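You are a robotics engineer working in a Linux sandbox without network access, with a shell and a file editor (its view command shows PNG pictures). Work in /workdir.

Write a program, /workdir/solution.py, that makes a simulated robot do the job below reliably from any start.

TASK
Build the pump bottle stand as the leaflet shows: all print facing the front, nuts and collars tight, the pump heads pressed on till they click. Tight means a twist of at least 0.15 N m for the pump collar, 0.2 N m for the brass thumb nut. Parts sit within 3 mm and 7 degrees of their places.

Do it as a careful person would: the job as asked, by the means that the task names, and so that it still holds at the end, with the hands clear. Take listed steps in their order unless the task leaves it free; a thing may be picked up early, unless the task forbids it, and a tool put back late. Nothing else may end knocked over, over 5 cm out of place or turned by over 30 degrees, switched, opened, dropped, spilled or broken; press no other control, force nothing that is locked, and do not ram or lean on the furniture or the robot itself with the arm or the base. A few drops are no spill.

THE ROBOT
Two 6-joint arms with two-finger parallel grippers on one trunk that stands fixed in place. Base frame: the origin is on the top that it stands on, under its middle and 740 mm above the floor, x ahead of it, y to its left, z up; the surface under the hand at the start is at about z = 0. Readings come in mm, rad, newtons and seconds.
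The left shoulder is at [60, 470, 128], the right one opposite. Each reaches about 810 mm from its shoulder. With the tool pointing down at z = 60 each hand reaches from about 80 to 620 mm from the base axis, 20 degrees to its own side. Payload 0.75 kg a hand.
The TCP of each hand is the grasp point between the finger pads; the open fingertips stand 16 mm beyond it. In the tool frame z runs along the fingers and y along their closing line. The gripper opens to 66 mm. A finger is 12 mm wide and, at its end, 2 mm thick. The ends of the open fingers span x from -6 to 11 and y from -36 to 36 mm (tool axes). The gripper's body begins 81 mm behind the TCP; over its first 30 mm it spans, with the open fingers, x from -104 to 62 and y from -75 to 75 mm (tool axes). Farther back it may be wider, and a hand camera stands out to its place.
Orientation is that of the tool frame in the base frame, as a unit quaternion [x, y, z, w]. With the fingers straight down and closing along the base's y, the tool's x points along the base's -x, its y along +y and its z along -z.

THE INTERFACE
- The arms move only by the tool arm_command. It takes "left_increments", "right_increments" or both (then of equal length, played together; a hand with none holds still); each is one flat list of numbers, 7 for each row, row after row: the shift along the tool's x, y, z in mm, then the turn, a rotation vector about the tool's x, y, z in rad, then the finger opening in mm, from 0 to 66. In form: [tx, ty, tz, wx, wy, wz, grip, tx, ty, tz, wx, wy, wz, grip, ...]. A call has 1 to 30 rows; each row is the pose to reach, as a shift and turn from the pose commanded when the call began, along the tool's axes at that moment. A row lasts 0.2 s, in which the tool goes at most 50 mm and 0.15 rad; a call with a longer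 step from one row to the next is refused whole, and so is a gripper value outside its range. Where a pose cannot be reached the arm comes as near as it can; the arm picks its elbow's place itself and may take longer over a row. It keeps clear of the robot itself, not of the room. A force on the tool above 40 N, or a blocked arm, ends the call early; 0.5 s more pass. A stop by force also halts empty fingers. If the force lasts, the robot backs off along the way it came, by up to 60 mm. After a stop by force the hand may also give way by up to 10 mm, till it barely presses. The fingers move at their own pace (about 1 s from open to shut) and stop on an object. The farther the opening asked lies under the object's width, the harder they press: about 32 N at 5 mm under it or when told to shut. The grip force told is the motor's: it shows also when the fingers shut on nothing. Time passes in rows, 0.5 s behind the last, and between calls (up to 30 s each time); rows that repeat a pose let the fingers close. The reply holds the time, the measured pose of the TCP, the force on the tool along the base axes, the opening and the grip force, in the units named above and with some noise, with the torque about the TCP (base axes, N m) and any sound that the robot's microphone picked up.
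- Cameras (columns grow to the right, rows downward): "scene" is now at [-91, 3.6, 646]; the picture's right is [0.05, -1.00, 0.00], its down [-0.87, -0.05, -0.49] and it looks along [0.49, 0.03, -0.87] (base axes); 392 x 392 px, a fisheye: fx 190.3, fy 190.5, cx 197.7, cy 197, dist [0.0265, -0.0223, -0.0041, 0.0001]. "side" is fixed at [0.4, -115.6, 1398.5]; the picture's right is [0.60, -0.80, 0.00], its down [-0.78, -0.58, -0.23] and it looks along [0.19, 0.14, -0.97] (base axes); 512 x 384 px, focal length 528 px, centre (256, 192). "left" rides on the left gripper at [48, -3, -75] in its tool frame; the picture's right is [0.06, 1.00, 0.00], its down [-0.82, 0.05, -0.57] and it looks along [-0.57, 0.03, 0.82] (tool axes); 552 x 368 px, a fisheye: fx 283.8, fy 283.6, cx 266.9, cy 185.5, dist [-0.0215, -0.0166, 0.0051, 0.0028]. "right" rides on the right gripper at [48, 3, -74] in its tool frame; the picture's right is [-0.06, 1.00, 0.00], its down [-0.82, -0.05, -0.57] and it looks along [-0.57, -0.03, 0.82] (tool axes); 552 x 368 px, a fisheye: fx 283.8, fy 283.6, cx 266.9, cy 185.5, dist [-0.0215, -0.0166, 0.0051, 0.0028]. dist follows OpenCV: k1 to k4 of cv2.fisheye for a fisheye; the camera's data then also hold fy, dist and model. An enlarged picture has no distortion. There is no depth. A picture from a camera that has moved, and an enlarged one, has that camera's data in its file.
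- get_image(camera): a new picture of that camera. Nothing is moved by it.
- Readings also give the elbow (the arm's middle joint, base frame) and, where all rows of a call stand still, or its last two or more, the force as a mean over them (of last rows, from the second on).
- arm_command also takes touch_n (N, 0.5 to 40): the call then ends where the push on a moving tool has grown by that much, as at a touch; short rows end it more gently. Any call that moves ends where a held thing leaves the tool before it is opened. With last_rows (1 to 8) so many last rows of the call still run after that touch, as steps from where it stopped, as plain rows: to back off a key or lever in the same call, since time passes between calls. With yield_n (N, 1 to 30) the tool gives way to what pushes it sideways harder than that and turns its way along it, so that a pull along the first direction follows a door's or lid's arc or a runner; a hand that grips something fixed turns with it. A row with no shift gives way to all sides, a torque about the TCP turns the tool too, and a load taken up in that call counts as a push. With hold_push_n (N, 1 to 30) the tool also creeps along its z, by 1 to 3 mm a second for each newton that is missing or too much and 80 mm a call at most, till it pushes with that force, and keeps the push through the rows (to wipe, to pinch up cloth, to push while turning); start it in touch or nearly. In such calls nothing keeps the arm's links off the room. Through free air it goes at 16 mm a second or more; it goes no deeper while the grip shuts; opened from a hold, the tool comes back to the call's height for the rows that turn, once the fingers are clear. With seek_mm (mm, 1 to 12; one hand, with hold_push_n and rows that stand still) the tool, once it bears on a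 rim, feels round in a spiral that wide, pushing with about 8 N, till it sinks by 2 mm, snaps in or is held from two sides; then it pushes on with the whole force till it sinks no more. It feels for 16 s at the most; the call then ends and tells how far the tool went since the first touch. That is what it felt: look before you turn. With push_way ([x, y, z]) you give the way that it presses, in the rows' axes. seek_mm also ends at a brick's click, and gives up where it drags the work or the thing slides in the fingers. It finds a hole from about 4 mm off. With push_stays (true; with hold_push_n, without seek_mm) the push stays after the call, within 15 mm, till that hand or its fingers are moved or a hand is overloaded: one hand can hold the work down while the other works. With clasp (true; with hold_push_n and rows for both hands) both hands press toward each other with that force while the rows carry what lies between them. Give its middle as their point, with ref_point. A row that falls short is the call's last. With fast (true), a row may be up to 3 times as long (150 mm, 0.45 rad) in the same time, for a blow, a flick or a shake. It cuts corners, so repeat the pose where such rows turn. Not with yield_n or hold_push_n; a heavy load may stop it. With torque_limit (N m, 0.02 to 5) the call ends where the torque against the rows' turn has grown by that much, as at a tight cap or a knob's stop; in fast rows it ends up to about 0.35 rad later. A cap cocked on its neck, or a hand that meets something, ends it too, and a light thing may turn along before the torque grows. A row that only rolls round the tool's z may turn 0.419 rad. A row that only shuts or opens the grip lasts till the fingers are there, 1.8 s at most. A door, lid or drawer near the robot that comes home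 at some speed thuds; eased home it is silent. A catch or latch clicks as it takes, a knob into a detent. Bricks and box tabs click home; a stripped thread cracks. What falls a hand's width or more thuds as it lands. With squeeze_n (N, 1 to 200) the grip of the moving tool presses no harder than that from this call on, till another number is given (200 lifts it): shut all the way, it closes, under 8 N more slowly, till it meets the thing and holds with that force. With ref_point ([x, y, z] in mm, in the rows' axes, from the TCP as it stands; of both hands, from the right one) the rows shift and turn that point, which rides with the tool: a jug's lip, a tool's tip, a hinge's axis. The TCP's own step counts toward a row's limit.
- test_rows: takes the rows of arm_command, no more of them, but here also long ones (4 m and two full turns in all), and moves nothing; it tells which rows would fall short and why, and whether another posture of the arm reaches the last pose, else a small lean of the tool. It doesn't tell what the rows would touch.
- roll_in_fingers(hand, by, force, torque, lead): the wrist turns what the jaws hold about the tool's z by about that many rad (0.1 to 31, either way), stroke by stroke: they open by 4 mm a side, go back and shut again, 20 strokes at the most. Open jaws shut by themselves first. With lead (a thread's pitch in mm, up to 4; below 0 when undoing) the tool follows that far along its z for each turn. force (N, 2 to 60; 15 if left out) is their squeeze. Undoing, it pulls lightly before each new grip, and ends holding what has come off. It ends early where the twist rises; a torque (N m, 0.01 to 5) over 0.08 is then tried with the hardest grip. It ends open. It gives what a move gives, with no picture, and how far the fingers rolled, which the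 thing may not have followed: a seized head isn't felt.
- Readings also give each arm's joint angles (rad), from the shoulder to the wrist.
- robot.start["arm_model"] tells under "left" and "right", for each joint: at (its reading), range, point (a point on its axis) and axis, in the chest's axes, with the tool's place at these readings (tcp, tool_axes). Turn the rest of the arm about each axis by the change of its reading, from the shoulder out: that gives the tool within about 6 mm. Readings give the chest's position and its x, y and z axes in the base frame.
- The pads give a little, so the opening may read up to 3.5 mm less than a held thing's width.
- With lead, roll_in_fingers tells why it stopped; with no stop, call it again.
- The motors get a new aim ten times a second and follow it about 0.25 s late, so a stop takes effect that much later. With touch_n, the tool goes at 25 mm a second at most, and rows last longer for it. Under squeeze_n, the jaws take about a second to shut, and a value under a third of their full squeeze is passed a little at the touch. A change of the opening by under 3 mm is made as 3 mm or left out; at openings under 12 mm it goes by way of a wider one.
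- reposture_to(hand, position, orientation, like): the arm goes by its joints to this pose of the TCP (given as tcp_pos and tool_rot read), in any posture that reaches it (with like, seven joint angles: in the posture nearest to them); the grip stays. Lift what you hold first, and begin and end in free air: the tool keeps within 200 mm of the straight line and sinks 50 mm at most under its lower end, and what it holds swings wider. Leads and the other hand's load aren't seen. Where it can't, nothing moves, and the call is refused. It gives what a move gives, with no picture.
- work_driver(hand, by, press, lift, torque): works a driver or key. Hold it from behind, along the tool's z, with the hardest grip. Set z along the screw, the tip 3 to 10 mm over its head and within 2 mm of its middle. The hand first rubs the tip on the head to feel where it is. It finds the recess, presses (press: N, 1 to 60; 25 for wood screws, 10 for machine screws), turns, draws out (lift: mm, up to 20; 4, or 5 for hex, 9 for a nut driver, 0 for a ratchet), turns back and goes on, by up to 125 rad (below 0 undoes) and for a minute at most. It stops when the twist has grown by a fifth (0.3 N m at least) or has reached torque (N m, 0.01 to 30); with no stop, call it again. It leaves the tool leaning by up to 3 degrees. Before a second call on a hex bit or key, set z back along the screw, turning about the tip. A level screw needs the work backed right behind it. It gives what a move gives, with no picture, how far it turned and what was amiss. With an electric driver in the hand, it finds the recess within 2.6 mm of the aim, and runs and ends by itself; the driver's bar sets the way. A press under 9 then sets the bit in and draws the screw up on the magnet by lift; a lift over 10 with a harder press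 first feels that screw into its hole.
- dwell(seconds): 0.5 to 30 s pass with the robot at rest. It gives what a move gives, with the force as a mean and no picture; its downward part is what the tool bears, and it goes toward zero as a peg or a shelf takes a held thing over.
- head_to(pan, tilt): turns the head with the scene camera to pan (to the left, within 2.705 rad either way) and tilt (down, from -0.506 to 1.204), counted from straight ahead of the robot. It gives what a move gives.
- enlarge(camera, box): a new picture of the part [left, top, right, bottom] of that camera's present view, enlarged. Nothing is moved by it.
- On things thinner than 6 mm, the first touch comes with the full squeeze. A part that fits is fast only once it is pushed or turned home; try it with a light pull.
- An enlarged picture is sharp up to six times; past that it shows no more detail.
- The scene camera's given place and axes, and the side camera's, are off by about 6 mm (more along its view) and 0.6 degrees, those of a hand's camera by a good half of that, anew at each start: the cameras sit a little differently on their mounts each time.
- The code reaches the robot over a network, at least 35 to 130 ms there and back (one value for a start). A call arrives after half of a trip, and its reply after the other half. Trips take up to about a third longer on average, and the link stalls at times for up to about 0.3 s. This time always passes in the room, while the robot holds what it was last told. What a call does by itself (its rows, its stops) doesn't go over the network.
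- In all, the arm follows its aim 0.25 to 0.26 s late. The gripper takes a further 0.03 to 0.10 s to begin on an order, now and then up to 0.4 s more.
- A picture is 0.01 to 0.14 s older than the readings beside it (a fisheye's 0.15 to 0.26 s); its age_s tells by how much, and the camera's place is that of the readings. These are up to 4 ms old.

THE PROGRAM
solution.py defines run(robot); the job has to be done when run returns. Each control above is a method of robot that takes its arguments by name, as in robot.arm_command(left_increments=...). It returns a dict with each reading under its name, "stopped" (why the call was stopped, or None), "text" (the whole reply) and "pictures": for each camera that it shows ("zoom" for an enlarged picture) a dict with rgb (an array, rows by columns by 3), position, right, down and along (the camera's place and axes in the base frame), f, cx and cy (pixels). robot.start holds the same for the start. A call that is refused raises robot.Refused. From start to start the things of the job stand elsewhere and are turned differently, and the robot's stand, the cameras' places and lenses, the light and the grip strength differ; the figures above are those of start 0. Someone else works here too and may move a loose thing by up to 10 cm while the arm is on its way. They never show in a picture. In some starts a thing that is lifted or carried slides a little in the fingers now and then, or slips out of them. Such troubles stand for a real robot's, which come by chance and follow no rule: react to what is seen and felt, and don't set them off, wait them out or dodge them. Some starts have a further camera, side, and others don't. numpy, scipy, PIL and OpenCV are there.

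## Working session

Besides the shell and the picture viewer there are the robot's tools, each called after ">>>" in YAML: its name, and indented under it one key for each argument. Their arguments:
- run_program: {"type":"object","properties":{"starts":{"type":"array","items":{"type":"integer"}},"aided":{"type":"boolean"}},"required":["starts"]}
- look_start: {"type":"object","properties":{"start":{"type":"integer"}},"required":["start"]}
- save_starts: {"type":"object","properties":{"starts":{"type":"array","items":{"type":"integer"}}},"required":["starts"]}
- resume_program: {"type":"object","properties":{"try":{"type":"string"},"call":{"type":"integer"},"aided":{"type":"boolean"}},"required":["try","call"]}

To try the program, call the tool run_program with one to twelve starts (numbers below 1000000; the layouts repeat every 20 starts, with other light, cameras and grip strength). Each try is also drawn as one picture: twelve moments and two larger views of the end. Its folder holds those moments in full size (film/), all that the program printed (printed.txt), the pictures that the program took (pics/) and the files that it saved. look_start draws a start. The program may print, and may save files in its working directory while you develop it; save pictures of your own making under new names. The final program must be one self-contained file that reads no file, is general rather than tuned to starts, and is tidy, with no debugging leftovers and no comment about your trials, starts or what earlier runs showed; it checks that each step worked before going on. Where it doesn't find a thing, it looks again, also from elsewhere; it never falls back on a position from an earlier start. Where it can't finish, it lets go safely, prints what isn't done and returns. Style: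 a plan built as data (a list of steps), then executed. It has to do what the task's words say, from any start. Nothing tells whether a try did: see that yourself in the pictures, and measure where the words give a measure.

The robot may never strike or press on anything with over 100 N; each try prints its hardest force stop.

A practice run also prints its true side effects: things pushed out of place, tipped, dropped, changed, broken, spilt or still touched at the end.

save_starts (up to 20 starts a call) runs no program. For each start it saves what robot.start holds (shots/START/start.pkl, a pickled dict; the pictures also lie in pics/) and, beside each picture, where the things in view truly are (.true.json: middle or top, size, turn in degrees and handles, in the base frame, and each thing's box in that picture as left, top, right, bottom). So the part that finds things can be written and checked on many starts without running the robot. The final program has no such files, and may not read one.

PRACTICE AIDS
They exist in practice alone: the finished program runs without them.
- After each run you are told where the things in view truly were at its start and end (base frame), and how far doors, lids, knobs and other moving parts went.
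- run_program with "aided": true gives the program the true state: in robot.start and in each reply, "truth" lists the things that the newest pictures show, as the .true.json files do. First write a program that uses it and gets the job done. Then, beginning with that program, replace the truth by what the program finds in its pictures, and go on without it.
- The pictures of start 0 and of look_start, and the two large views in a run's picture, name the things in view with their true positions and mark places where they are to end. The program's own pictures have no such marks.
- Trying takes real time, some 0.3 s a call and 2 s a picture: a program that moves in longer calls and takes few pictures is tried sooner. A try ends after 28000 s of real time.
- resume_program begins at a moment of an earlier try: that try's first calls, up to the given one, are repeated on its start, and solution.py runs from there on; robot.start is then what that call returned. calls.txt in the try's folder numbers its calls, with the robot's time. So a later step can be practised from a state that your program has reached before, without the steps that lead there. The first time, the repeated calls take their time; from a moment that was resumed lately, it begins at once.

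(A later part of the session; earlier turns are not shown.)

```bash
cd /workdir; ls -R runs/002_start2 | head -60; cat runs/002_start2/calls.txt; head -c 5000 runs/002_start2/printed.txt | tail -c 2800; cd runs/002_start2; python3 - <<'E'
import cv2,numpy as np
a=[cv2.resize(cv2.imread(f'leaf{i}.png'),None,fx=1.7,fy=1.7,interpolation=cv2.INTER_CUBIC) for i in range(4)]
cv2.imwrite('/workdir/pics/leaf.png',np.vstack([np.hstack(a[:2]),np.hstack(a[2:])]))
a=[cv2.resize(cv2.imread(f'{i}.png'),None,fx=1.5,fy=1.5,interpolation=cv2.INTER_CUBIC) for i in ['lt','stand','rt']]
cv2.imwrite('/workdir/pics/things.png',np.hstack(a))
E
```

```text
runs/002_start2:
calls.txt
film
film.png
leaf.png
leaf0.png
leaf1.png
leaf2.png
leaf3.png
lt.png
pics
printed.txt
rt.png
scene.png
solution.py
stand.png

runs/002_start2/film:
00_0s.png
01_0s.png
02_0s.png
03_4s.png
04_4s.png
05_4s.png
06_4s.png
07_4s.png
08_4s.png
09_5s.png
10_5s.png
11_5s.png

runs/002_start2/pics:
000_left.json
000_left.png
000_right.json
000_right.png
000_scene.json
000_scene.png
000_side.json
000_side.png
003_scene.json
003_scene.png
004_zoom.json
004_zoom.png
005_zoom.json
005_zoom.png
006_zoom.json
006_zoom.png
007_zoom.json
007_zoom.png
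008_zoom.json
008_zoom.png
009_zoom.json
009_zoom.png
010_zoom.json
010_zoom.png
011_zoom.json
011_zoom.png
1 2.6 s arm_command
2 4.0 s head_to
3 4.1 s get_image
4 4.2 s enlarge
5 4.3 s enlarge
6 4.5 s enlarge
7 4.6 s enlarge
8 4.7 s enlarge
9 4.8 s enlarge
10 5.0 s enlarge
11 5.1 s enlarge
 'foot_top_z': [4.0, 21.0]}]
time_s: 2.6
left_tcp_pos: [299.7, 254.1, 293.4]
left_tool_rot: [0.0, 1.0, 0.005, -0.003]
left_wrist_force: [10.2, -8.3, 6.5]
left_wrist_torque: [-0.2, -0.32, 0.05]
left_grip_width: 66.0
left_grip_force: 0.2
left_joint angles: [0.735, -0.093, 0.0, 1.459, -0.003, 1.789, 0.733]
left_elbow: [82.9, 448.9, 431.8]
right_tcp_pos: [302.5, -449.9, 325.8]
right_tool_rot: [-0.001, 1.0, -0.003, -0.012]
right_wrist_force: [1.8, 0.9, -7.7]
right_wrist_torque: [-0.05, -0.35, -0.05]
right_grip_width: 66.0
right_grip_force: 0.0
right_joint angles: [0.084, -0.316, 0.0, 1.569, -0.003, 1.915, 0.082]
right_elbow: [23.8, -473.3, 431.8]
left joints allow a turn about the tool's z of: [3.665, -2.269]
right joints allow a turn about the tool's z of: [2.967, -3.142]
chest position: [-0.1, 0.3, 128.0]
chest axes: [[1.0, 0.0, 0.0], [0.0, 1.0, 0.0], [0.0, 0.0, 1.0]]
head pan, tilt: [-0.019, 1.04]
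dict_keys(['stopped', 'text', 'time_s', 'left_tcp_pos', 'left_tool_rot', 'left_wrist_force', 'left_wrist_torque', 'left_grip_width', 'left_grip_force', 'left_joint angles', 'left_elbow', 'right_tcp_pos', 'right_tool_rot', 'right_wrist_force', 'right_wrist_torque', 'right_grip_width', 'right_grip_force', 'right_joint angles', 'right_elbow', "left joints allow a turn about the tool's z of", "right joints allow a turn about the tool's z of", 'chest position', 'chest axes', 'head pan, tilt', 'truth', 'pictures']) dict_keys([])
time_s: 4.0
left_tcp_pos: [299.2, 254.6, 293.2]
left_tool_rot: [0.0, 1.0, 0.006, -0.004]
left_wrist_force: [8.5, -9.0, 6.4]
left_wrist_torque: [-0.2, -0.29, 0.05]
left_grip_width: 66.0
left_grip_force: 0.1
left_joint angles: [0.733, -0.094, 0.0, 1.463, -0.003, 1.789, 0.733]
left_elbow: [82.9, 448.9, 431.8]
right_tcp_pos: [302.3, -451.0, 326.5]
right_tool_rot: [0.0, 1.0, -0.003, -0.012]
right_wrist_force: [4.4, 1.5, -5.3]
right_wrist_torque: [-0.03, -0.34, -0.05]
right_grip_width: 66.0
right_grip_force: 0.0
right_joint angles: [0.08, -0.316, 0.0, 1.566, -0.002, 1.916, 0.079]
right_elbow: [22.9, -473.0, 432.0]
chest position: [-0.1, 0.3, 128.0]
chest axes: [[1.0, 0.0, 0.0], [0.0, 1.0, 0.0], [0.0, 0.0, 1.0]]
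head pan, tilt: [-0.002, 0.698]
taken
3.07 times; it has an f, cx and cy of its own
{'position': array([-7.050e+01, -2.000e-01,  6.745e+02]), 'right': array([-0.0016, -1.    ,  0.    ]), 'down': array([-0.643 ,  0.001 , -0.7659]), 'along': array([ 0.7659, -0.0012, -0.643 ]), 'f': 584.3, 'cx': 198.4, 'cy': 168.6, 'age_s': 0.221, 'rgb': (392, 392, 3)}
{'position': array([-7.050e+01, -2.000e-01,  6.745e+02]), 'right': array([-0.0016, -1.    ,  0.    ]), 'down': array([-0.643 ,  0.001 , -0.7659]), 'along': array([ 0.7659, -0.0012, -0.643 ]), 'f': 1198.7, 'cx': 364.5, 'cy': 274.5, 'age_s': 0.251, 'rgb': (392, 392, 3)}
{'position': array([-7.050
```

View /workdir/pics/leaf.png

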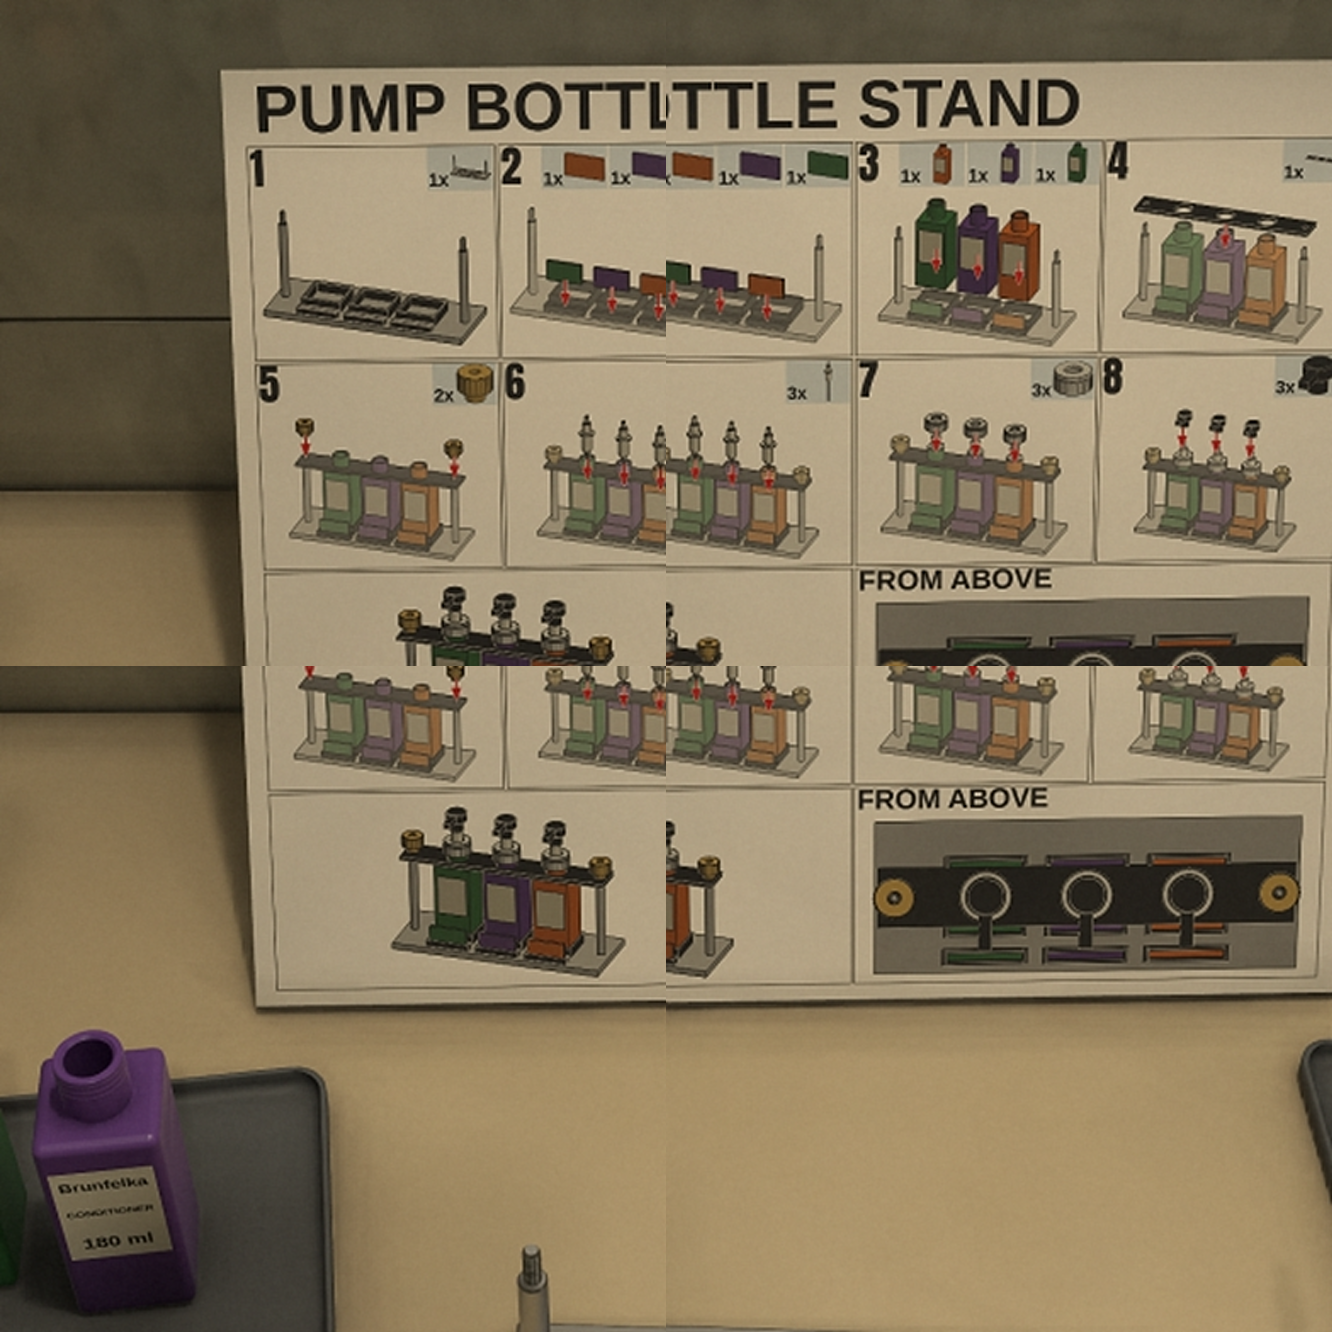

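View /workdir/pics/things.png

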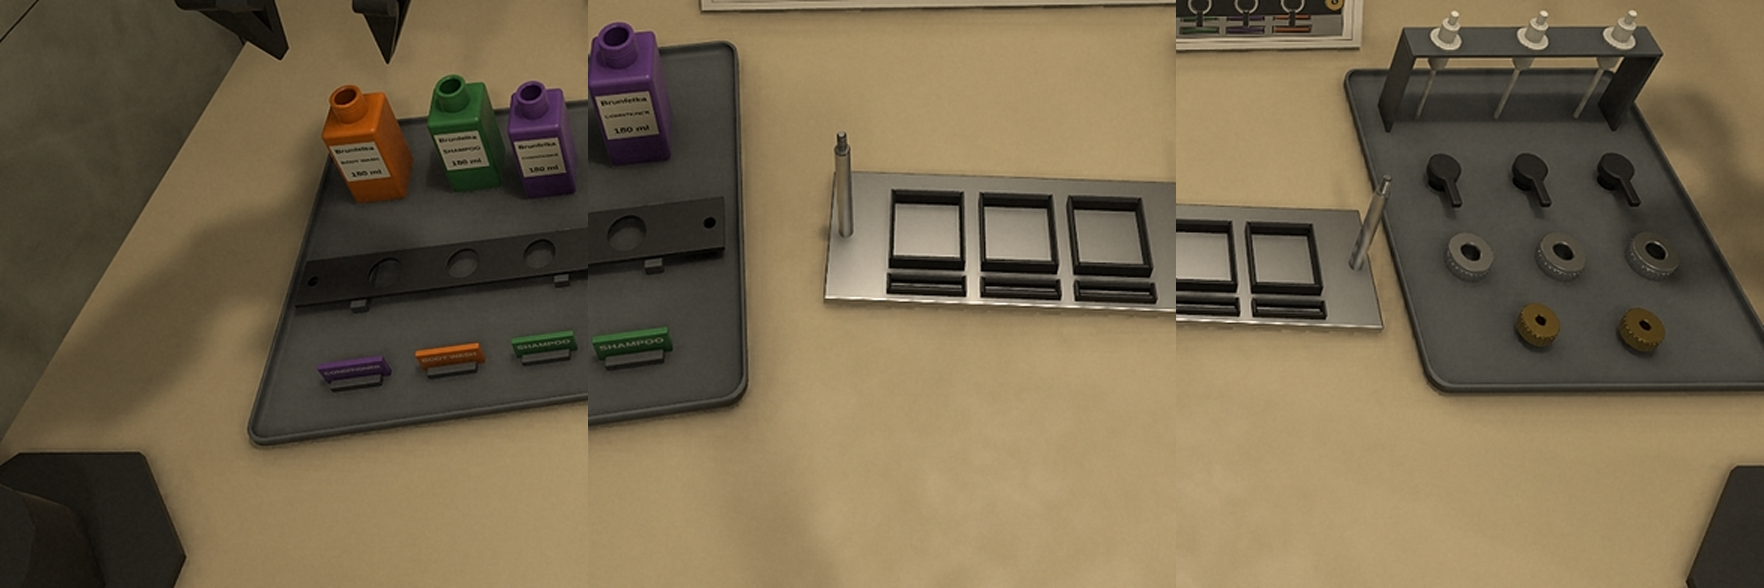

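View /workdir/runs/002_start2/film.png

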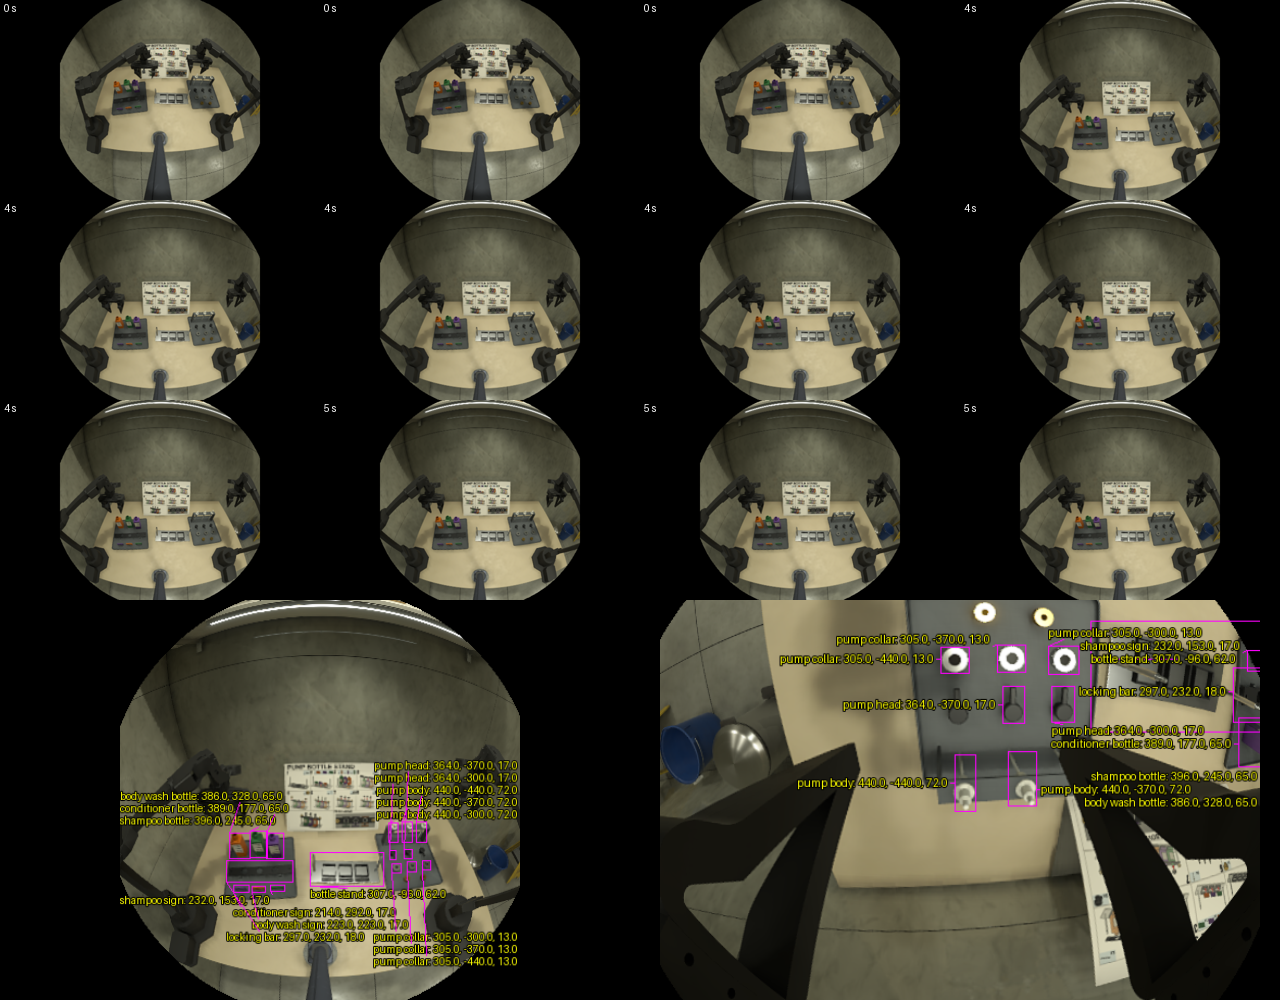

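```bash
cd /workdir; python3 - <<'E'
import cv2,numpy as np,pickle
ims=[]
for i in range(20):
    s=pickle.load(open(f'shots/{i}/start.pkl','rb'))
    ims.append(cv2.resize(s['pictures']['right']['rgb'][:,:,::-1],None,fx=0.7,fy=0.7,interpolation=cv2.INTER_AREA))
cv2.imwrite('pics/all_right.png',np.vstack([np.hstack(ims[r*4:r*4+4]) for r in range(5)]))
E
head -c 2500 runs/002_start2/printed.txt
```

```text
[{'name': 'bottle stand', 'centre': [307.0, -96.0, 62.0], 'size': [260.0, 96.0, 124.0], 'yaw': -93.0, 'tilt': 0, 'foot_top_z': [0.0, 124.0]}, {'name': 'shampoo bottle', 'centre': [396.0, 245.0, 65.0], 'size': [44.0, 44.0, 122.0], 'yaw': -83.0, 'tilt': 0, 'foot_top_z': [4.0, 126.0]}, {'name': 'shampoo sign', 'centre': [232.0, 153.0, 17.0], 'size': [46.0, 4.0, 26.0], 'yaw': -83.0, 'tilt': 0, 'foot_top_z': [4.0, 30.0]}, {'name': 'pump body', 'centre': [440.0, -300.0, 72.0], 'size': [24.0, 24.0, 132.0], 'yaw': -90.0, 'tilt': 0, 'foot_top_z': [6.0, 138.0]}, {'name': 'conditioner bottle', 'centre': [389.0, 177.0, 65.0], 'size': [44.0, 44.0, 122.0], 'yaw': -83.0, 'tilt': 0, 'foot_top_z': [4.0, 126.0]}, {'name': 'conditioner sign', 'centre': [214.0, 292.0, 17.0], 'size': [46.0, 4.0, 26.0], 'yaw': -83.0, 'tilt': 0, 'foot_top_z': [4.0, 30.0]}, {'name': 'pump body', 'centre': [440.0, -370.0, 72.0], 'size': [24.0, 24.0, 132.0], 'yaw': -90.0, 'tilt': 0, 'foot_top_z': [6.0, 138.0]}, {'name': 'body wash bottle', 'centre': [386.0, 328.0, 65.0], 'size': [44.0, 44.0, 122.0], 'yaw': -83.0, 'tilt': 0, 'foot_top_z': [4.0, 126.0]}, {'name': 'body wash sign', 'centre': [223.0, 223.0, 17.0], 'size': [46.0, 4.0, 26.0], 'yaw': -83.0, 'tilt': 0, 'foot_top_z': [4.0, 30.0]}, {'name': 'pump body', 'centre': [440.0, -440.0, 72.0], 'size': [24.0, 24.0, 132.0], 'yaw': -90.0, 'tilt': 0, 'foot_top_z': [6.0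, 138.0]}, {'name': 'locking bar', 'centre': [297.0, 232.0, 18.0], 'size': [256.0, 38.0, 5.0], 'yaw': -83.0, 'tilt': 0, 'foot_top_z': [15.0, 20.0]}, {'name': 'pump collar', 'centre': [305.0, -300.0, 13.0], 'size': [32.0, 32.0, 17.0], 'yaw': -90.0, 'tilt': 0, 'foot_top_z': [4.0, 21.0]}, {'name': 'pump head', 'centre': [364.0, -300.0, 17.0], 'size': [25.0, 46.0, 25.0], 'yaw': -90.0, 'tilt': 0, 'foot_top_z': [4.0, 29.0]}, {'name': 'pump collar', 'centre': [305.0, -370.0, 13.0], 'size': [32.0, 32.0, 17.0], 'yaw': -90.0, 'tilt': 0, 'foot_top_z': [4.0, 21.0]}, {'name': 'pump head', 'centre': [364.0, -370.0, 17.0], 'size': [25.0, 46.0, 25.0], 'yaw': -90.0, 'tilt': 0, 'foot_top_z': [4.0, 29.0]}, {'name': 'pump collar', 'centre': [305.0, -440.0, 13.0], 'size': [32.0, 32.0, 17.0], 'yaw': -90.0, 'tilt': 0, 'foot_top_z': [4.0, 21.0]}]
time_s: 2.6
left_tcp_pos: [299.7, 254.1, 293.4]
left_tool_rot: [0.0, 1.0, 0.005, -0.003]
left_wrist_force: [10.2, -8.3, 6.5]
left_wrist_torque: [-0.2, -0.32, 0.05]
left_grip_width: 66.0
left_grip_force: 0.2
left_joint angles: [0.735, -0.093, 0.0, 1.459, -0.003, 1.789, 0.
```

View /workdir/pics/all_right.png

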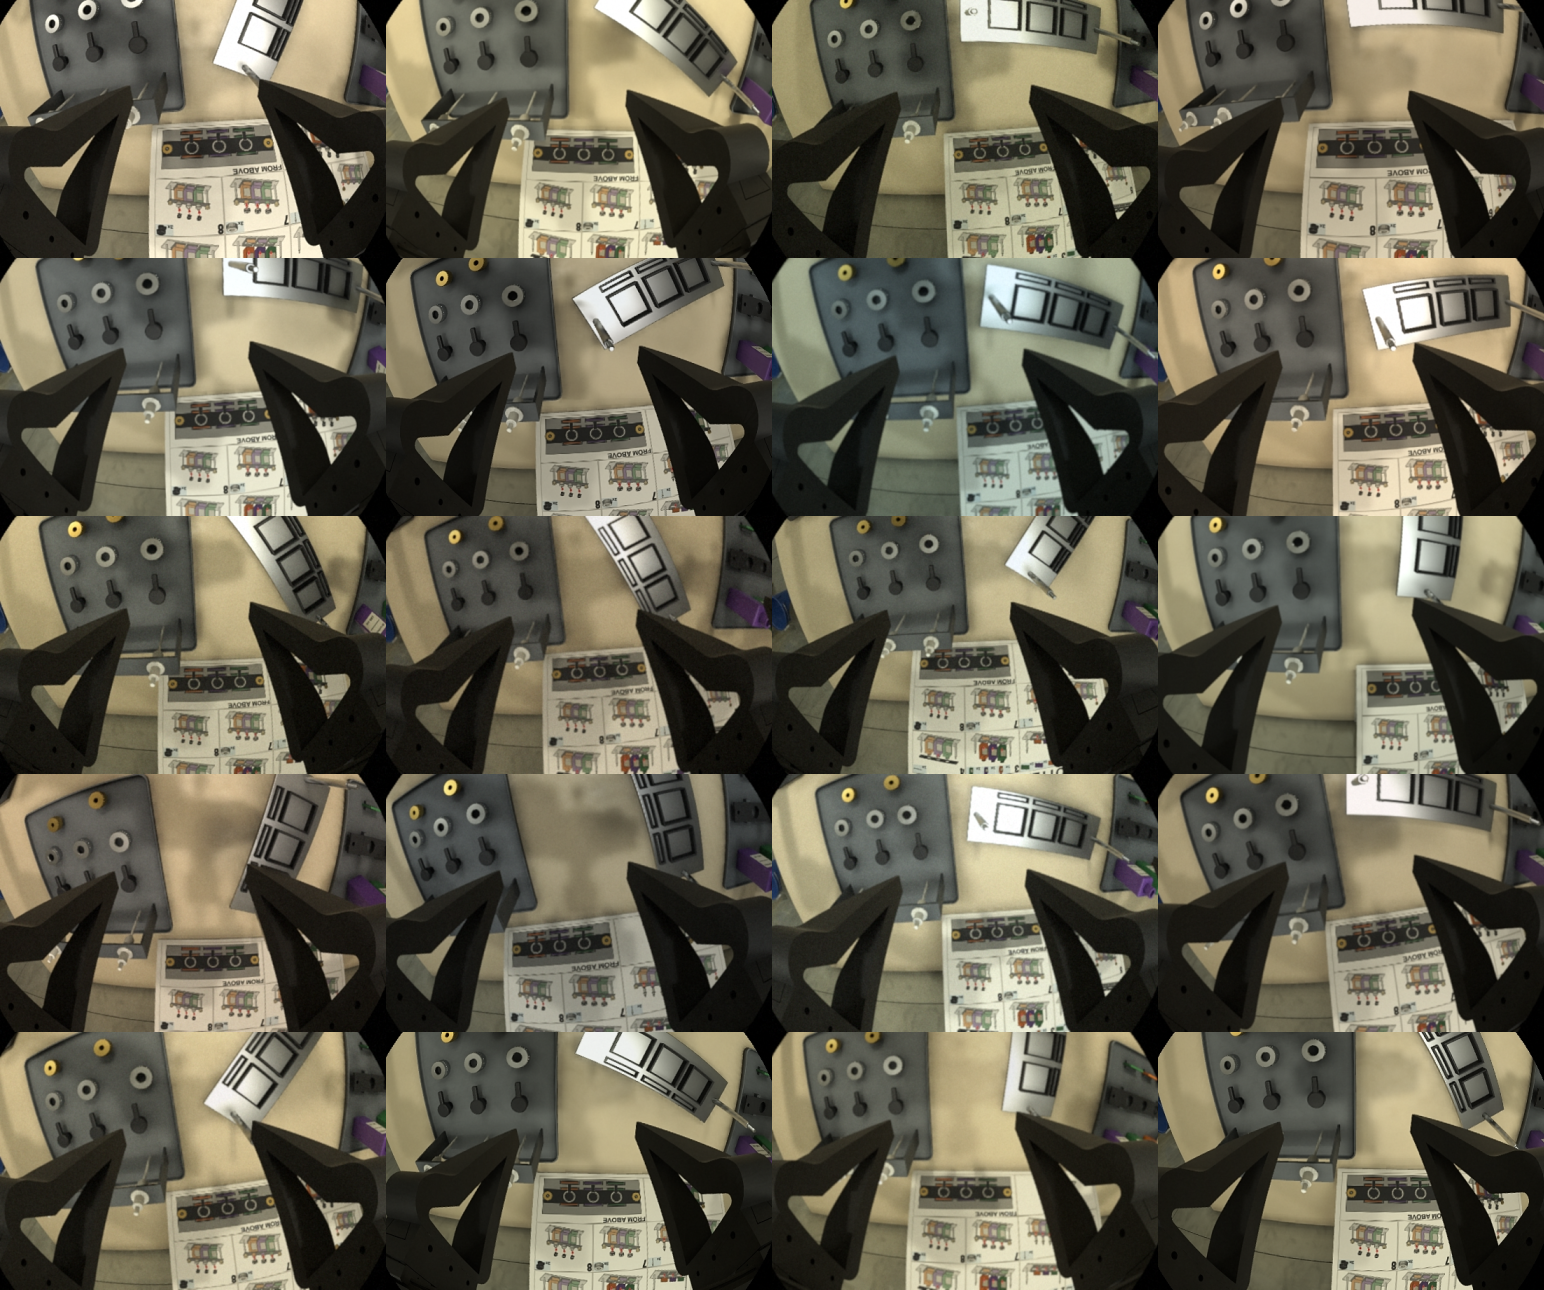

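```bash
mkdir -p /workdir/dev; cd /workdir; cat > dev/x0.py <<'E'
"""exploration helpers"""
import numpy as np, cv2, pickle, math
from scipy.spatial.transform import Rotation as Rot
def pose(R,p):
    T=np.eye(4); T[:3,:3]=R; T[:3,3]=p; return T
def inv(T): return pose(T[:3,:3].T,-T[:3,:3].T@T[:3,3])
def down(p,yaw=0,pitch=0,roll=0):
    R=Rot.from_euler('z',yaw,degrees=True).as_matrix()@np.diag([-1.,1,-1])@Rot.from_euler('yx',[pitch,roll],degrees=True).as_matrix()
    return pose(R,p)
def read(r,h): return pose(Rot.from_quat(r[h+'_tool_rot']).as_matrix(),r[h+'_tcp_pos'])
def proj(p,X):
    d=np.array(X,float)-p['position']; c=np.array([d@p['right'],d@p['down'],d@p['along']])
    if 'dist' not in p: return np.array([p['cx']+p['f']*c[0]/c[2],p['cy']+p['f']*c[1]/c[2]])
    r=np.hypot(c[0],c[1]); th=np.arctan2(r,c[2]); k=p['dist']
    th=th*(1+k[0]*th**2+k[1]*th**4+k[2]*th**6+k[3]*th**8)
    return np.array([p['cx']+p['f']*th*c[0]/r,p['cy']+p['fy']*th*c[1]/r])
class X:
    def __init__(s,robot):
        s.robot=robot; s.r=robot.start; s.cmd={h:read(s.r,h) for h in('left','right')}; s.g={'left':66,'right':66}; s.log=[]; s.pic=dict(s.r['pictures'])
        s.log.append(('start',{},s.r))
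    def call(s,name,tag=None,**k):
        r=getattr(s.robot,name)(**k)
        if 'left_tcp_pos' in r: s.r=r
        s.pic.update(r.get('pictures',{}))
        s.log.append((name,dict(k,tag=tag,cmd={h:c.copy() for h,c in s.cmd.items()}),r)); return r
    def rows(s,h,T,g=None,v=30,w=0.12,hold=1):
        if g is not None: s.g[h]=g
        D=inv(s.cmd[h])@T; rv=Rot.from_matrix(D[:3,:3]).as_rotvec(); t=D[:3,3]
        n=max(1,math.ceil(np.linalg.norm(t)/v),math.ceil(np.linalg.norm(rv)/w)); n=min(n,30-hold)
        out=[]
        for k in list(range(1,n+1))+[n]*hold: out+=list(t*k/n)+list(rv*k/n)+[s.g[h]]
        return [float(x) for x in out]
    def go(s,h,T,g=None,v=30,w=0.12,hold=1,**k):
        rows=s.rows(h,T,g,v,w,hold); s.cmd[h]=T
        r=s.call('arm_command',**{h+'_increments':rows},**k)
        if r['stopped']: print('STOP',r['stopped'])
        return r
    def snap(s,h,tag=None): return s.call('get_image',tag=tag,camera=h)['pictures'][h]
    def zoom(s,h,c,half,tag=None,hy=None):
        hy=hy or half*2/3
        return s.call('enlarge',tag=tag,camera=h,box=[int(c[0]-half),int(c[1]-hy),int(c[0]+half),int(c[1]+hy)])['pictures']['zoom']
    def save(s): pickle.dump(s.log,open('log.pkl','wb'))
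def save(n,p): cv2.imwrite(n+'.png',p['rgb'][:,:,::-1])
E
cat > solution.py <<'E'
import sys; sys.path.insert(0,'/workdir/dev')
from x0 import *
def run(robot):
    x=X(robot)
    try:
        x.go('left',down([300,300,280])); x.go('right',down([300,-330,280]))
        h='right'
        # small step response
        T0=down([300,-100,200]); x.go(h,T0,hold=3)
        def rep(tag):
            D=inv(x.cmd[h])@read(x.r,h); print(tag,np.round(x.cmd[h][:3,3],1),x.r[h+'_tcp_pos'],np.round(Rot.from_matrix(D[:3,:3]).as_rotvec(),4),x.r[h+'_joint angles'],x.r[h+'_wrist_force'],x.r['time_s'])
        rep('arr')
        x.call('dwell',seconds=2); rep('dwell')
        for ax in range(3):
            for d in [1,2,3,4,6,8,6,4,2,0,-2,-4,-6,0]:
                T=T0.copy(); T[ax,3]+=d; x.go(h,T); rep(f'{ax} {d}')
        for i,(p,yaw,pitch) in enumerate([([300,-100,200],0,0),([330,-100,150],0,0),([330,-100,80],0,0),([330,-100,180],0,-20),([330,-100,180],0,20),([310,-100,160],90,0),([310,-100,160],-60,0),([310,-100,160],170,0)]):
            x.go(h,down(p,yaw,pitch),hold=3); rep('view'); print(x.r['text'][-300:] if i==7 else '')
            save(f'v{i}',x.snap(h))
            if i==2:
                z=x.zoom(h,(267,110),92); save('z2',z); print({k:(v if k!='rgb' else v.shape) for k,v in z.items()})
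        x.go(h,down([300,-100,200],60))
        x.go(h,down([300,-100,200],0),g=30); save('g30',x.snap(h))
        x.go(h,down([300,-100,200],0),g=0,hold=3); save('g0',x.snap(h)); print(x.r['text'])
    finally: x.save()
E
```

```text
(no output)
```

>>> run_program:
  starts: [2]

```text
start 2: the program ran to its end; ended at 80 s after 68 calls; force stops 0; side effects: none; picture: runs/003_start2/film.png
truly, at the start (base frame, mm): bottle stand middle [307.0, -96.0, 62.0], turned -93.0 degrees; shampoo bottle middle [396.0, 245.0, 65.0], turned -83.0 degrees; shampoo sign middle [232.0, 153.0, 17.0], turned -83.0 degrees; pump body middle [440.0, -300.0, 72.0], turned -90.0 degrees; conditioner bottle middle [389.0, 177.0, 65.0], turned -83.0 degrees; conditioner sign middle [214.0, 292.0, 17.0], turned -83.0 degrees; pump body middle [440.0, -370.0, 72.0], turned -90.0 degrees; body wash bottle middle [386.0, 328.0, 65.0], turned -83.0 degrees; body wash sign middle [223.0, 223.0, 17.0], turned -83.0 degrees; pump body middle [440.0, -440.0, 72.0], turned -90.0 degrees; locking bar middle [297.0, 232.0, 18.0], turned -83.0 degrees; pump collar middle [305.0, -300.0, 13.0], turned -90.0 degrees; pump head middle [364.0, -300.0, 17.0], turned -90.0 degrees; pump collar middle [305.0, -370.0, 13.0], turned -90.0 degrees; pump head middle [364.0, -370.0, 17.0], turned -90.0 degrees; pump collar middle [305.0, -440.0, 13.0], turned -90.0 degrees
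truly, at the end (base frame, mm): bottle stand middle [307.0, -96.0, 62.0], turned -93.0 degrees; shampoo bottle middle [396.0, 245.0, 65.0], turned -83.0 degrees; shampoo sign middle [232.0, 153.0, 17.0], turned -83.0 degrees; pump body middle [440.0, -300.0, 72.0], turned -90.0 degrees; conditioner bottle middle [389.0, 177.0, 65.0], turned -83.0 degrees; conditioner sign middle [214.0, 292.0, 17.0], turned -83.0 degrees; pump body middle [440.0, -370.0, 72.0], turned -90.0 degrees; body wash bottle middle [386.0, 328.0, 65.0], turned -83.0 degrees; body wash sign middle [223.0, 223.0, 17.0], turned -83.0 degrees; pump body middle [440.0, -440.0, 72.0], turned -90.0 degrees; locking bar middle [297.0, 232.0, 18.0], turned -83.0 degrees; pump collar middle [305.0, -300.0, 13.0], turned -90.0 degrees; pump head middle [364.0, -300.0, 17.0], turned -90.0 degrees; pump collar middle [305.0, -370.0, 13.0], turned -90.0 degrees; pump head middle [364.0, -370.0, 17.0], turned -90.0 degrees; pump collar middle [305.0, -440.0, 13.0], turned -90.0 degrees
.0, 1.292, -0.003, 1.573, 0.991] [-3.0, -5.4, -6.6] 54.2

view [ 330. -100.  150.] [329.1, -98.5, 156.5] [-0.006 -0.01  -0.002] [0.946, 0.349, 0.0, 1.333, -0.003, 1.45, 0.942] [0.3, 2.6, 5.2] 55.9

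view [ 330. -100.   80.] [330.6, -98.2, 87.5] [-0.006 -0.01  -0.002] [0.942, 0.403, 0.0, 1.484, -0.003, 1.244, 0.941] [1.0, 2.5, 6.2] 57.9

{'position': array([281. , -95.9, 162.6]), 'right': array([0.0567, 0.9984, 0.0064]), 'down': array([ 0.8116, -0.0499,  0.582 ]), 'along': array([ 0.5813, -0.0278, -0.8132]), 'f': 743.8, 'cx': 275.4, 'cy': 501.3, 'age_s': 0.186, 'rgb': (552, 552, 3)}
view [ 330. -100.  180.] [330.5, -100.2, 164.8] [ 0.0312  0.0135 -0.0075] [1.072, 0.251, 0.0, 1.489, -0.321, 1.279, 1.141] [1.0, 0.1, -8.6] 60.1

view [ 330. -100.  180.] [329.0, -100.1, 183.1] [-0.0003 -0.0115  0.002 ] [0.834, 0.515, 0.0, 1.018, 0.258, 1.833, 0.874] [-15.3, -16.2, -7.2] 62.7

view [ 310. -100.  160.] [312.0, -99.4, 148.5] [-0.0141  0.0255  0.0057] [0.976, 0.344, 0.0, 1.368, -0.003, 1.459, -0.59] [12.7, 16.6, 2.8] 66.9

view [ 310. -100.  160.] [311.3, -99.2, 148.7] [ 0.0205 -0.0165 -0.0044] [0.977, 0.34, 0.0, 1.374, -0.003, 1.454, 2.019] [6.8, 10.1, -0.5] 72.6

view [ 310. -100.  160.] [311.7, -99.7, 149.1] [-0.0127 -0.0224 -1.2316] [0.974, 0.337, 0.0, 1.375, 0.0, 1.452, 3.056] [9.4, 16.4, 1.7] 75.4
r as the arm can: row 10 (row 10: joint 6 at its end (1 is at the shoulder); short by 2.0 mm and 0.157 rad)
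right joints allow a turn about the tool's z of: [0.0, -6.109]
chest position: [-0.1, 0.3, 128.0]
chest axes: [[1.0, 0.0, 0.0], [0.0, 1.0, 0.0], [0.0, 0.0, 1.0]]
head pan, tilt: [-0.019, 1.04]
time_s: 79.6
left_tcp_pos: [299.8, 301.4, 281.2]
left_tool_rot: [-0.002, 1.0, -0.003, 0.0]
left_wrist_force: [0.8, -1.0, 1.1]
left_mean force: [0.84, -0.81, 0.17]
left_wrist_torque: [-0.02, 0.0, 0.0]
left_grip_width: 66.0
left_grip_force: 0.1
left_joint angles: [0.609, -0.209, 0.0, 1.621, 0.007, 1.724, 0.613]
left_elbow: [56.9, 472.0, 434.1]
right_tcp_pos: [312.8, -101.2, 149.7]
right_tool_rot: [0.866, 0.501, -0.011, 0.004]
right_wrist_force: [6.7, 11.1, 0.9]
right_mean force: [6.64, 9.96, -0.23]
right_wrist_torque: [-0.07, 0.18, 0.02]
right_grip_width: 0.0
right_grip_force: 21.2
right_joint angles: [0.969, 0.335, 0.0, 1.377, 0.002, 1.454, 3.061]
right_elbow: [148.0, -342.0, 391.9]
right joints allow a turn about the tool's z of: [0.0, -6.109]
chest position: [-0.1, 0.3, 128.0]
chest axes: [[1.0, 0.0, 0.0], [0.0, 1.0, 0.0], [0.0, 0.0, 1.0]]
head pan, tilt: [-0.019, 1.04]
```

```bash
cd /workdir; ls runs; cat runs/003*/printed.txt | cut -c1-200
```

```text
002_start2
003_start2
arr [ 300. -100.  200.] [298.6, -103.5, 201.8] [ 0.004 -0.002 -0.004] [0.995, 0.271, 0.0, 1.297, -0.002, 1.576, 0.991] [-7.9, -14.6, -6.0] 7.1
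dwell [ 300. -100.  200.] [298.8, -102.8, 202.6] [ 0.002 -0.002 -0.004] [0.995, 0.272, 0.0, 1.295, -0.002, 1.574, 0.991] [-7.3, -13.4, -5.9] 9.7
0 1 [ 301. -100.  200.] [299.1, -102.0, 201.9] [ 0.002 -0.004 -0.004] [0.997, 0.276, 0.0, 1.292, -0.003, 1.574, 0.991] [-8.9, -14.4, -7.2] 10.7
0 2 [ 302. -100.  200.] [299.9, -101.0, 202.3] [ 0.    -0.004 -0.004] [0.995, 0.279, 0.0, 1.286, -0.003, 1.576, 0.991] [-10.5, -14.2, -7.9] 11.7
0 3 [ 303. -100.  200.] [300.3, -100.9, 202.1] [ 0.    -0.004 -0.004] [0.995, 0.279, 0.0, 1.285, -0.003, 1.576, 0.991] [-11.0, -13.1, -6.9] 12.8
0 4 [ 304. -100.  200.] [301.6, -100.8, 201.9] [ 0.    -0.004 -0.004] [0.993, 0.283, 0.0, 1.281, -0.003, 1.576, 0.988] [-10.3, -14.0, -7.6] 13.8
0 6 [ 306. -100.  200.] [303.1, -100.9, 201.8] [ 0.002 -0.004 -0.004] [0.99, 0.286, 0.0, 1.276, -0.003, 1.578, 0.986] [-9.3, -13.5, -7.0] 14.8
0 8 [ 308. -100.  200.] [305.7, -100.7, 202.4] [ 0.    -0.004 -0.004] [0.986, 0.291, 0.0, 1.269, -0.003, 1.581, 0.983] [-10.5, -14.8, -8.0] 15.8
0 6 [ 306. -100.  200.] [305.8, -100.6, 202.4] [ 0.    -0.006 -0.004] [0.984, 0.291, 0.0, 1.267, -0.003, 1.581, 0.981] [-3.9, -6.6, -1.9] 16.9
0 4 [ 304. -100.  200.] [304.6, -99.9, 202.2] [ 0.    -0.004 -0.004] [0.988, 0.291, 0.0, 1.267, -0.003, 1.581, 0.984] [3.5, 3.2, 4.0] 17.9
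0 2 [ 302. -100.  200.] [303.3, -99.9, 200.9] [ 0.004 -0.002 -0.004] [0.991, 0.291, 0.0, 1.271, -0.003, 1.581, 0.988] [6.3, 7.7, 5.6] 18.9
0 0 [ 300. -100.  200.] [301.4, -100.1, 198.8] [ 0.006  0.    -0.004] [0.995, 0.291, 0.0, 1.279, -0.003, 1.578, 0.99] [5.8, 8.9, 6.8] 19.9
0 -2 [ 298. -100.  200.] [299.7, -99.8, 197.7] [ 0.01   0.002 -0.004] [0.998, 0.291, 0.0, 1.283, -0.003, 1.578, 0.993] [7.2, 9.4, 6.5] 20.9
0 -4 [ 296. -100.  200.] [297.7, -99.5, 196.0] [ 0.014  0.004 -0.004] [1.002, 0.291, 0.0, 1.29, -0.003, 1.576, 0.998] [7.8, 10.6, 5.6] 22.0
0 -6 [ 294. -100.  200.] [296.4, -98.7, 195.7] [ 0.014  0.006 -0.004] [1.005, 0.29, 0.0, 1.29, -0.003, 1.576, 1.002] [8.3, 12.1, 5.8] 23.0
0 0 [ 300. -100.  200.] [298.2, -100.3, 195.4] [ 0.016  0.006 -0.004] [1.0, 0.29, 0.0, 1.292, -0.003, 1.576, 0.997] [-3.0, -2.2, -2.9] 24.0
1 1 [300. -99. 200.] [298.7, -99.6, 196.4] [ 0.012  0.004 -0.004] [1.0, 0.29, 0.0, 1.288, -0.003, 1.576, 0.997] [-8.2, -10.4, -7.5] 25.1
1 2 [300. -98. 200.] [299.3, -98.8, 198.3] [ 0.008  0.    -0.002] [1.0, 0.29, 0.0, 1.281, -0.003, 1.576, 0.997] [-8.3, -10.9, -8.0] 26.1
1 3 [300. -97. 200.] [299.5, -98.4, 198.8] [ 0.006 -0.002 -0.002] [1.0, 0.29, 0.0, 1.279, -0.003, 1.576, 0.997] [-7.9, -12.8, -7.4] 27.1
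1 4 [300. -96. 200.] [299.5, -98.3, 199.0] [ 0.006 -0.002 -0.004] [1.0, 0.291, 0.0, 1.278, -0.003, 1.578, 0.997] [-5.3, -10.6, -5.2] 28.1
1 6 [300. -94. 200.] [299.6, -97.0, 201.8] [ 0.    -0.006 -0.004] [1.002, 0.291, 0.0, 1.269, -0.003, 1.58, 0.998] [-8.4, -16.0, -7.2] 29.1
1 8 [300. -92. 200.] [299.8, -94.3, 202.1] [ 0.    -0.006 -0.004] [1.004, 0.298, 0.0, 1.257, -0.003, 1.585, 1.0] [-8.6, -15.1, -7.2] 30.2
1 6 [300. -94. 200.] [299.8, -94.1, 202.2] [ 0.    -0.006 -0.004] [1.005, 0.298, 0.0, 1.257, -0.003, 1.585, 1.0] [-1.7, -4.3, -0.8] 31.2
1 4 [300. -96. 200.] [299.8, -94.2, 202.0] [ 0.    -0.006 -0.004] [1.005, 0.298, 0.0, 1.257, -0.003, 1.585, 1.0] [1.6, 4.4, 4.6] 32.2
1 2 [300. -98. 200.] [300.0, -95.7, 200.3] [ 0.006 -0.002 -0.002] [1.002, 0.298, 0.0, 1.262, -0.003, 1.585, 0.998] [4.8, 8.4, 6.6] 33.2
1 0 [ 300. -100.  200.] [299.3, -98.0, 195.4] [ 0.014  0.004 -0.004] [1.0, 0.298, 0.0, 1.279, -0.003, 1.58, 0.997] [7.2, 12.0, 6.5] 34.3
1 -2 [ 300. -102.  200.] [299.9, -99.7, 193.7] [ 0.018  0.006 -0.004] [0.998, 0.298, 0.0, 1.285, -0.003, 1.578, 0.995] [8.1, 14.5, 6.0] 35.3
1 -4 [ 300. -104.  200.] [300.2, -101.2, 192.1] [ 0.022  0.008 -0.004] [0.995, 0.298, 0.0, 1.292, -0.003, 1.576, 0.991] [9.0, 16.5, 6.1] 36.3
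1 -6 [ 300. -106.  200.] [300.1, -103.0, 190.1] [ 0.026  0.012 -0.004] [0.993, 0.297, 0.0, 1.302, -0.003, 1.574, 0.99] [10.0, 17.5, 4.4] 37.4
1 0 [ 300. -100.  200.] [301.4, -101.5, 192.7] [ 0.02   0.008 -0.004] [0.993, 0.295, 0.0, 1.292, -0.003, 1.574, 0.99] [-4.0, -7.6, -8.4] 38.4
2 1 [ 300. -100.  201.] [300.9, -100.9, 194.4] [ 0.018  0.006 -0.004] [0.995, 0.295, 0.0, 1.288, -0.003, 1.578, 0.99] [-3.6, -7.7, -8.0] 39.4
2 2 [ 300. -100.  202.] [300.5, -100.9, 195.0] [ 0.018  0.006 -0.004] [0.995, 0.295, 0.0, 1.286, -0.003, 1.58, 0.99] [-4.1, -7.4, -7.4] 40.4
2 3 [ 300. -100.  203.] [300.7, -100.7, 196.5] [ 0.016  0.006 -0.004] [0.995, 0.295, 0.0, 1.279, -0.003, 1.583, 0.99] [-5.3, -9.0, -7.7] 41.5
2 4 [ 300. -100.  204.] [300.4, -101.0, 197.0] [ 0.018  0.006 -0.004] [0.995, 0.295, 0.0, 1.279, -0.003, 1.587, 0.991] [-4.3, -6.7, -7.5] 42.5
2 6 [ 300. -100.  206.] [300.7, -100.7, 198.8] [ 0.018  0.006 -0.004] [0.995, 0.295, 0.0, 1.274, -0.003, 1.592, 0.991] [-4.7, -7.4, -8.3] 43.5
2 8 [ 300. -100.  208.] [300.7, -100.8, 201.6] [ 0.016  0.006 -0.004] [0.995, 0.295, 0.0, 1.264, -0.003, 1.599, 0.991] [-5.3, -7.9, -7.6] 44.5
2 6 [ 300. -100.  206.] [300.8, -100.7, 201.9] [ 0.016  0.006 -0.004] [0.995, 0.295, 0.0, 1.264, -0.003, 1.599, 0.991] [-1.7, -2.3, -2.3] 45.6
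2 4 [ 300. -100.  204.] [301.3, -99.9, 201.9] [ 0.012  0.002 -0.004] [0.995, 0.295, 0.0, 1.264, -0.003, 1.595, 0.991] [3.4, 3.6, 2.0] 46.6
2 2 [ 300. -100.  202.] [301.1, -99.5, 200.4] [ 0.01   0.002 -0.004] [0.995, 0.295, 0.0, 1.269, -0.003, 1.588, 0.991] [7.1, 9.5, 6.9] 47.6
2 0 [ 300. -100.  200.] [301.4, -99.3, 198.5] [ 0.01   0.002 -0.004] [0.995, 0.295, 0.0, 1.276, -0.003, 1.581, 0.991] [7.5, 9.6, 7.1] 48.6
2 -2 [ 300. -100.  198.] [301.3, -99.3, 196.6] [ 0.01   0.    -0.004] [0.997, 0.295, 0.0, 1.283, -0.003, 1.574, 0.991] [7.0, 9.4, 5.7] 49.7
2 -4 [ 300. -100.  196.] [301.3, -99.1, 194.9] [ 0.01   0.    -0.004] [0.997, 0.293, 0.0, 1.288, -0.003, 1.567, 0.991] [7.3, 9.3, 6.1] 50.7
2 -6 [ 300. -100.  194.] [301.2, -98.8, 193.4] [ 0.008  0.    -0.006] [0.997, 0.293, 0.0, 1.292, -0.003, 1.562, 0.991] [7.1, 8.8, 6.9] 51.7
2 0 [ 300. -100.  200.] [300.3, -100.4, 193.7] [ 0.016  0.006 -0.004] [0.997, 0.293, 0.0, 1.292, -0.003, 1.571, 0.991] [-2.7, -6.6, -6.7] 52.7
view [ 300. -100.  200.] [300.4, -100.3, 194.1] [ 0.014  0.004 -0.006] [0.997, 0.293, 0.0, 1.292, -0.003, 1.573, 0.991] [-3.0, -5.4, -6.6] 54.2

view [ 330. -100.  150.] [329.1, -98.5, 156.5] [-0.006 -0.01  -0.002] [0.946, 0.349, 0.0, 1.333, -0.003, 1.45, 0.942] [0.3, 2.6, 5.2] 55.9

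view [ 330. -100.   80.] [330.6, -98.2, 87.5] [-0.006 -0.01  -0.002] [0.942, 0.403, 0.0, 1.484, -0.003, 1.244, 0.941] [1.0, 2.5, 6.2] 57.9

{'position': array([281. , -95.9, 162.6]), 'right': array([0.0567, 0.9984, 0.0064]), 'down': array([ 0.8116, -0.0499,  0.582 ]), 'along': array([ 0.5813, -0.0278, -0.8132]), 'f': 743.8, 'cx': 275.4, '
view [ 330. -100.  180.] [330.5, -100.2, 164.8] [ 0.0312  0.0135 -0.0075] [1.072, 0.251, 0.0, 1.489, -0.321, 1.279, 1.141] [1.0, 0.1, -8.6] 60.1

view [ 330. -100.  180.] [329.0, -100.1, 183.1] [-0.0003 -0.0115  0.002 ] [0.834, 0.515, 0.0, 1.018, 0.258, 1.833, 0.874] [-15.3, -16.2, -7.2] 62.7

view [ 310. -100.  160.] [312.0, -99.4, 148.5] [-0.0141  0.0255  0.0057] [0.976, 0.344, 0.0, 1.368, -0.003, 1.459, -0.59] [12.7, 16.6, 2.8] 66.9

view [ 310. -100.  160.] [311.3, -99.2, 148.7] [ 0.0205 -0.0165 -0.0044] [0.977, 0.34, 0.0, 1.374, -0.003, 1.454, 2.019] [6.8, 10.1, -0.5] 72.6

view [ 310. -100.  160.] [311.7, -99.7, 149.1] [-0.0127 -0.0224 -1.2316] [0.974, 0.337, 0.0, 1.375, 0.0, 1.452, 3.056] [9.4, 16.4, 1.7] 75.4
r as the arm can: row 10 (row 10: joint 6 at its end (1 is at the shoulder); short by 2.0 mm and 0.157 rad)
right joints allow a turn about the tool's z of: [0.0, -6.109]
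chest position: [-0.1, 0.3, 128.0]
chest axes: [[1.0, 0.0, 0.0], [0.0, 1.0, 0.0], [0.0, 0.0, 1.0]]
head pan, tilt: [-0.019, 1.04]
time_s: 79.6
left_tcp_pos: [299.8, 301.4, 281.2]
left_tool_rot: [-0.002, 1.0, -0.003, 0.0]
left_wrist_force: [0.8, -1.0, 1.1]
left_mean force: [0.84, -0.81, 0.17]
left_wrist_torque: [-0.02, 0.0, 0.0]
left_grip_width: 66.0
left_grip_force: 0.1
left_joint angles: [0.609, -0.209, 0.0, 1.621, 0.007, 1.724, 0.613]
left_elbow: [56.9, 472.0, 434.1]
right_tcp_pos: [312.8, -101.2, 149.7]
right_tool_rot: [0.866, 0.501, -0.011, 0.004]
right_wrist_force: [6.7, 11.1, 0.9]
right_mean force: [6.64, 9.96, -0.23]
right_wrist_torque: [-0.07, 0.18, 0.02]
right_grip_width: 0.0
right_grip_force: 21.2
right_joint angles: [0.969, 0.335, 0.0, 1.377, 0.002, 1.454, 3.061]
right_elbow: [148.0, -342.0, 391.9]
right joints allow a turn about the tool's z of: [0.0, -6.109]
chest position: [-0.1, 0.3, 128.0]
chest axes: [[1.0, 0.0, 0.0], [0.0, 1.0, 0.0], [0.0, 0.0, 1.0]]
head pan, tilt: [-0.019, 1.04]
```

```bash
cd /workdir; cat > dev/tile.py <<'E'
import sys,cv2,numpy as np
def tile(ims,cols,out,w=None):
    ims=[cv2.imread(i) if isinstance(i,str) else i for i in ims]
    if w: ims=[cv2.resize(i,(w,int(i.shape[0]*w/i.shape[1])),interpolation=cv2.INTER_AREA if w<i.shape[1] else cv2.INTER_CUBIC) for i in ims]
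    H=max(i.shape[0] for i in ims); W=max(i.shape[1] for i in ims)
    rows=(len(ims)+cols-1)//cols; o=np.zeros((rows*H,cols*W,3),np.uint8)
    for k,i in enumerate(ims): o[k//cols*H:k//cols*H+i.shape[0],k%cols*W:k%cols*W+i.shape[1]]=i
    cv2.imwrite(out,o)
if __name__=='__main__':
    tile(sys.argv[4:],int(sys.argv[2]),sys.argv[1],int(sys.argv[3]) or None)
E
cd runs/003_start2; python3 ../../dev/tile.py ../../pics/t.png 3 0 v0.png v1.png v2.png v3.png v4.png v5.png v6.png g30.png g0.png
```

```text
(no output)
```

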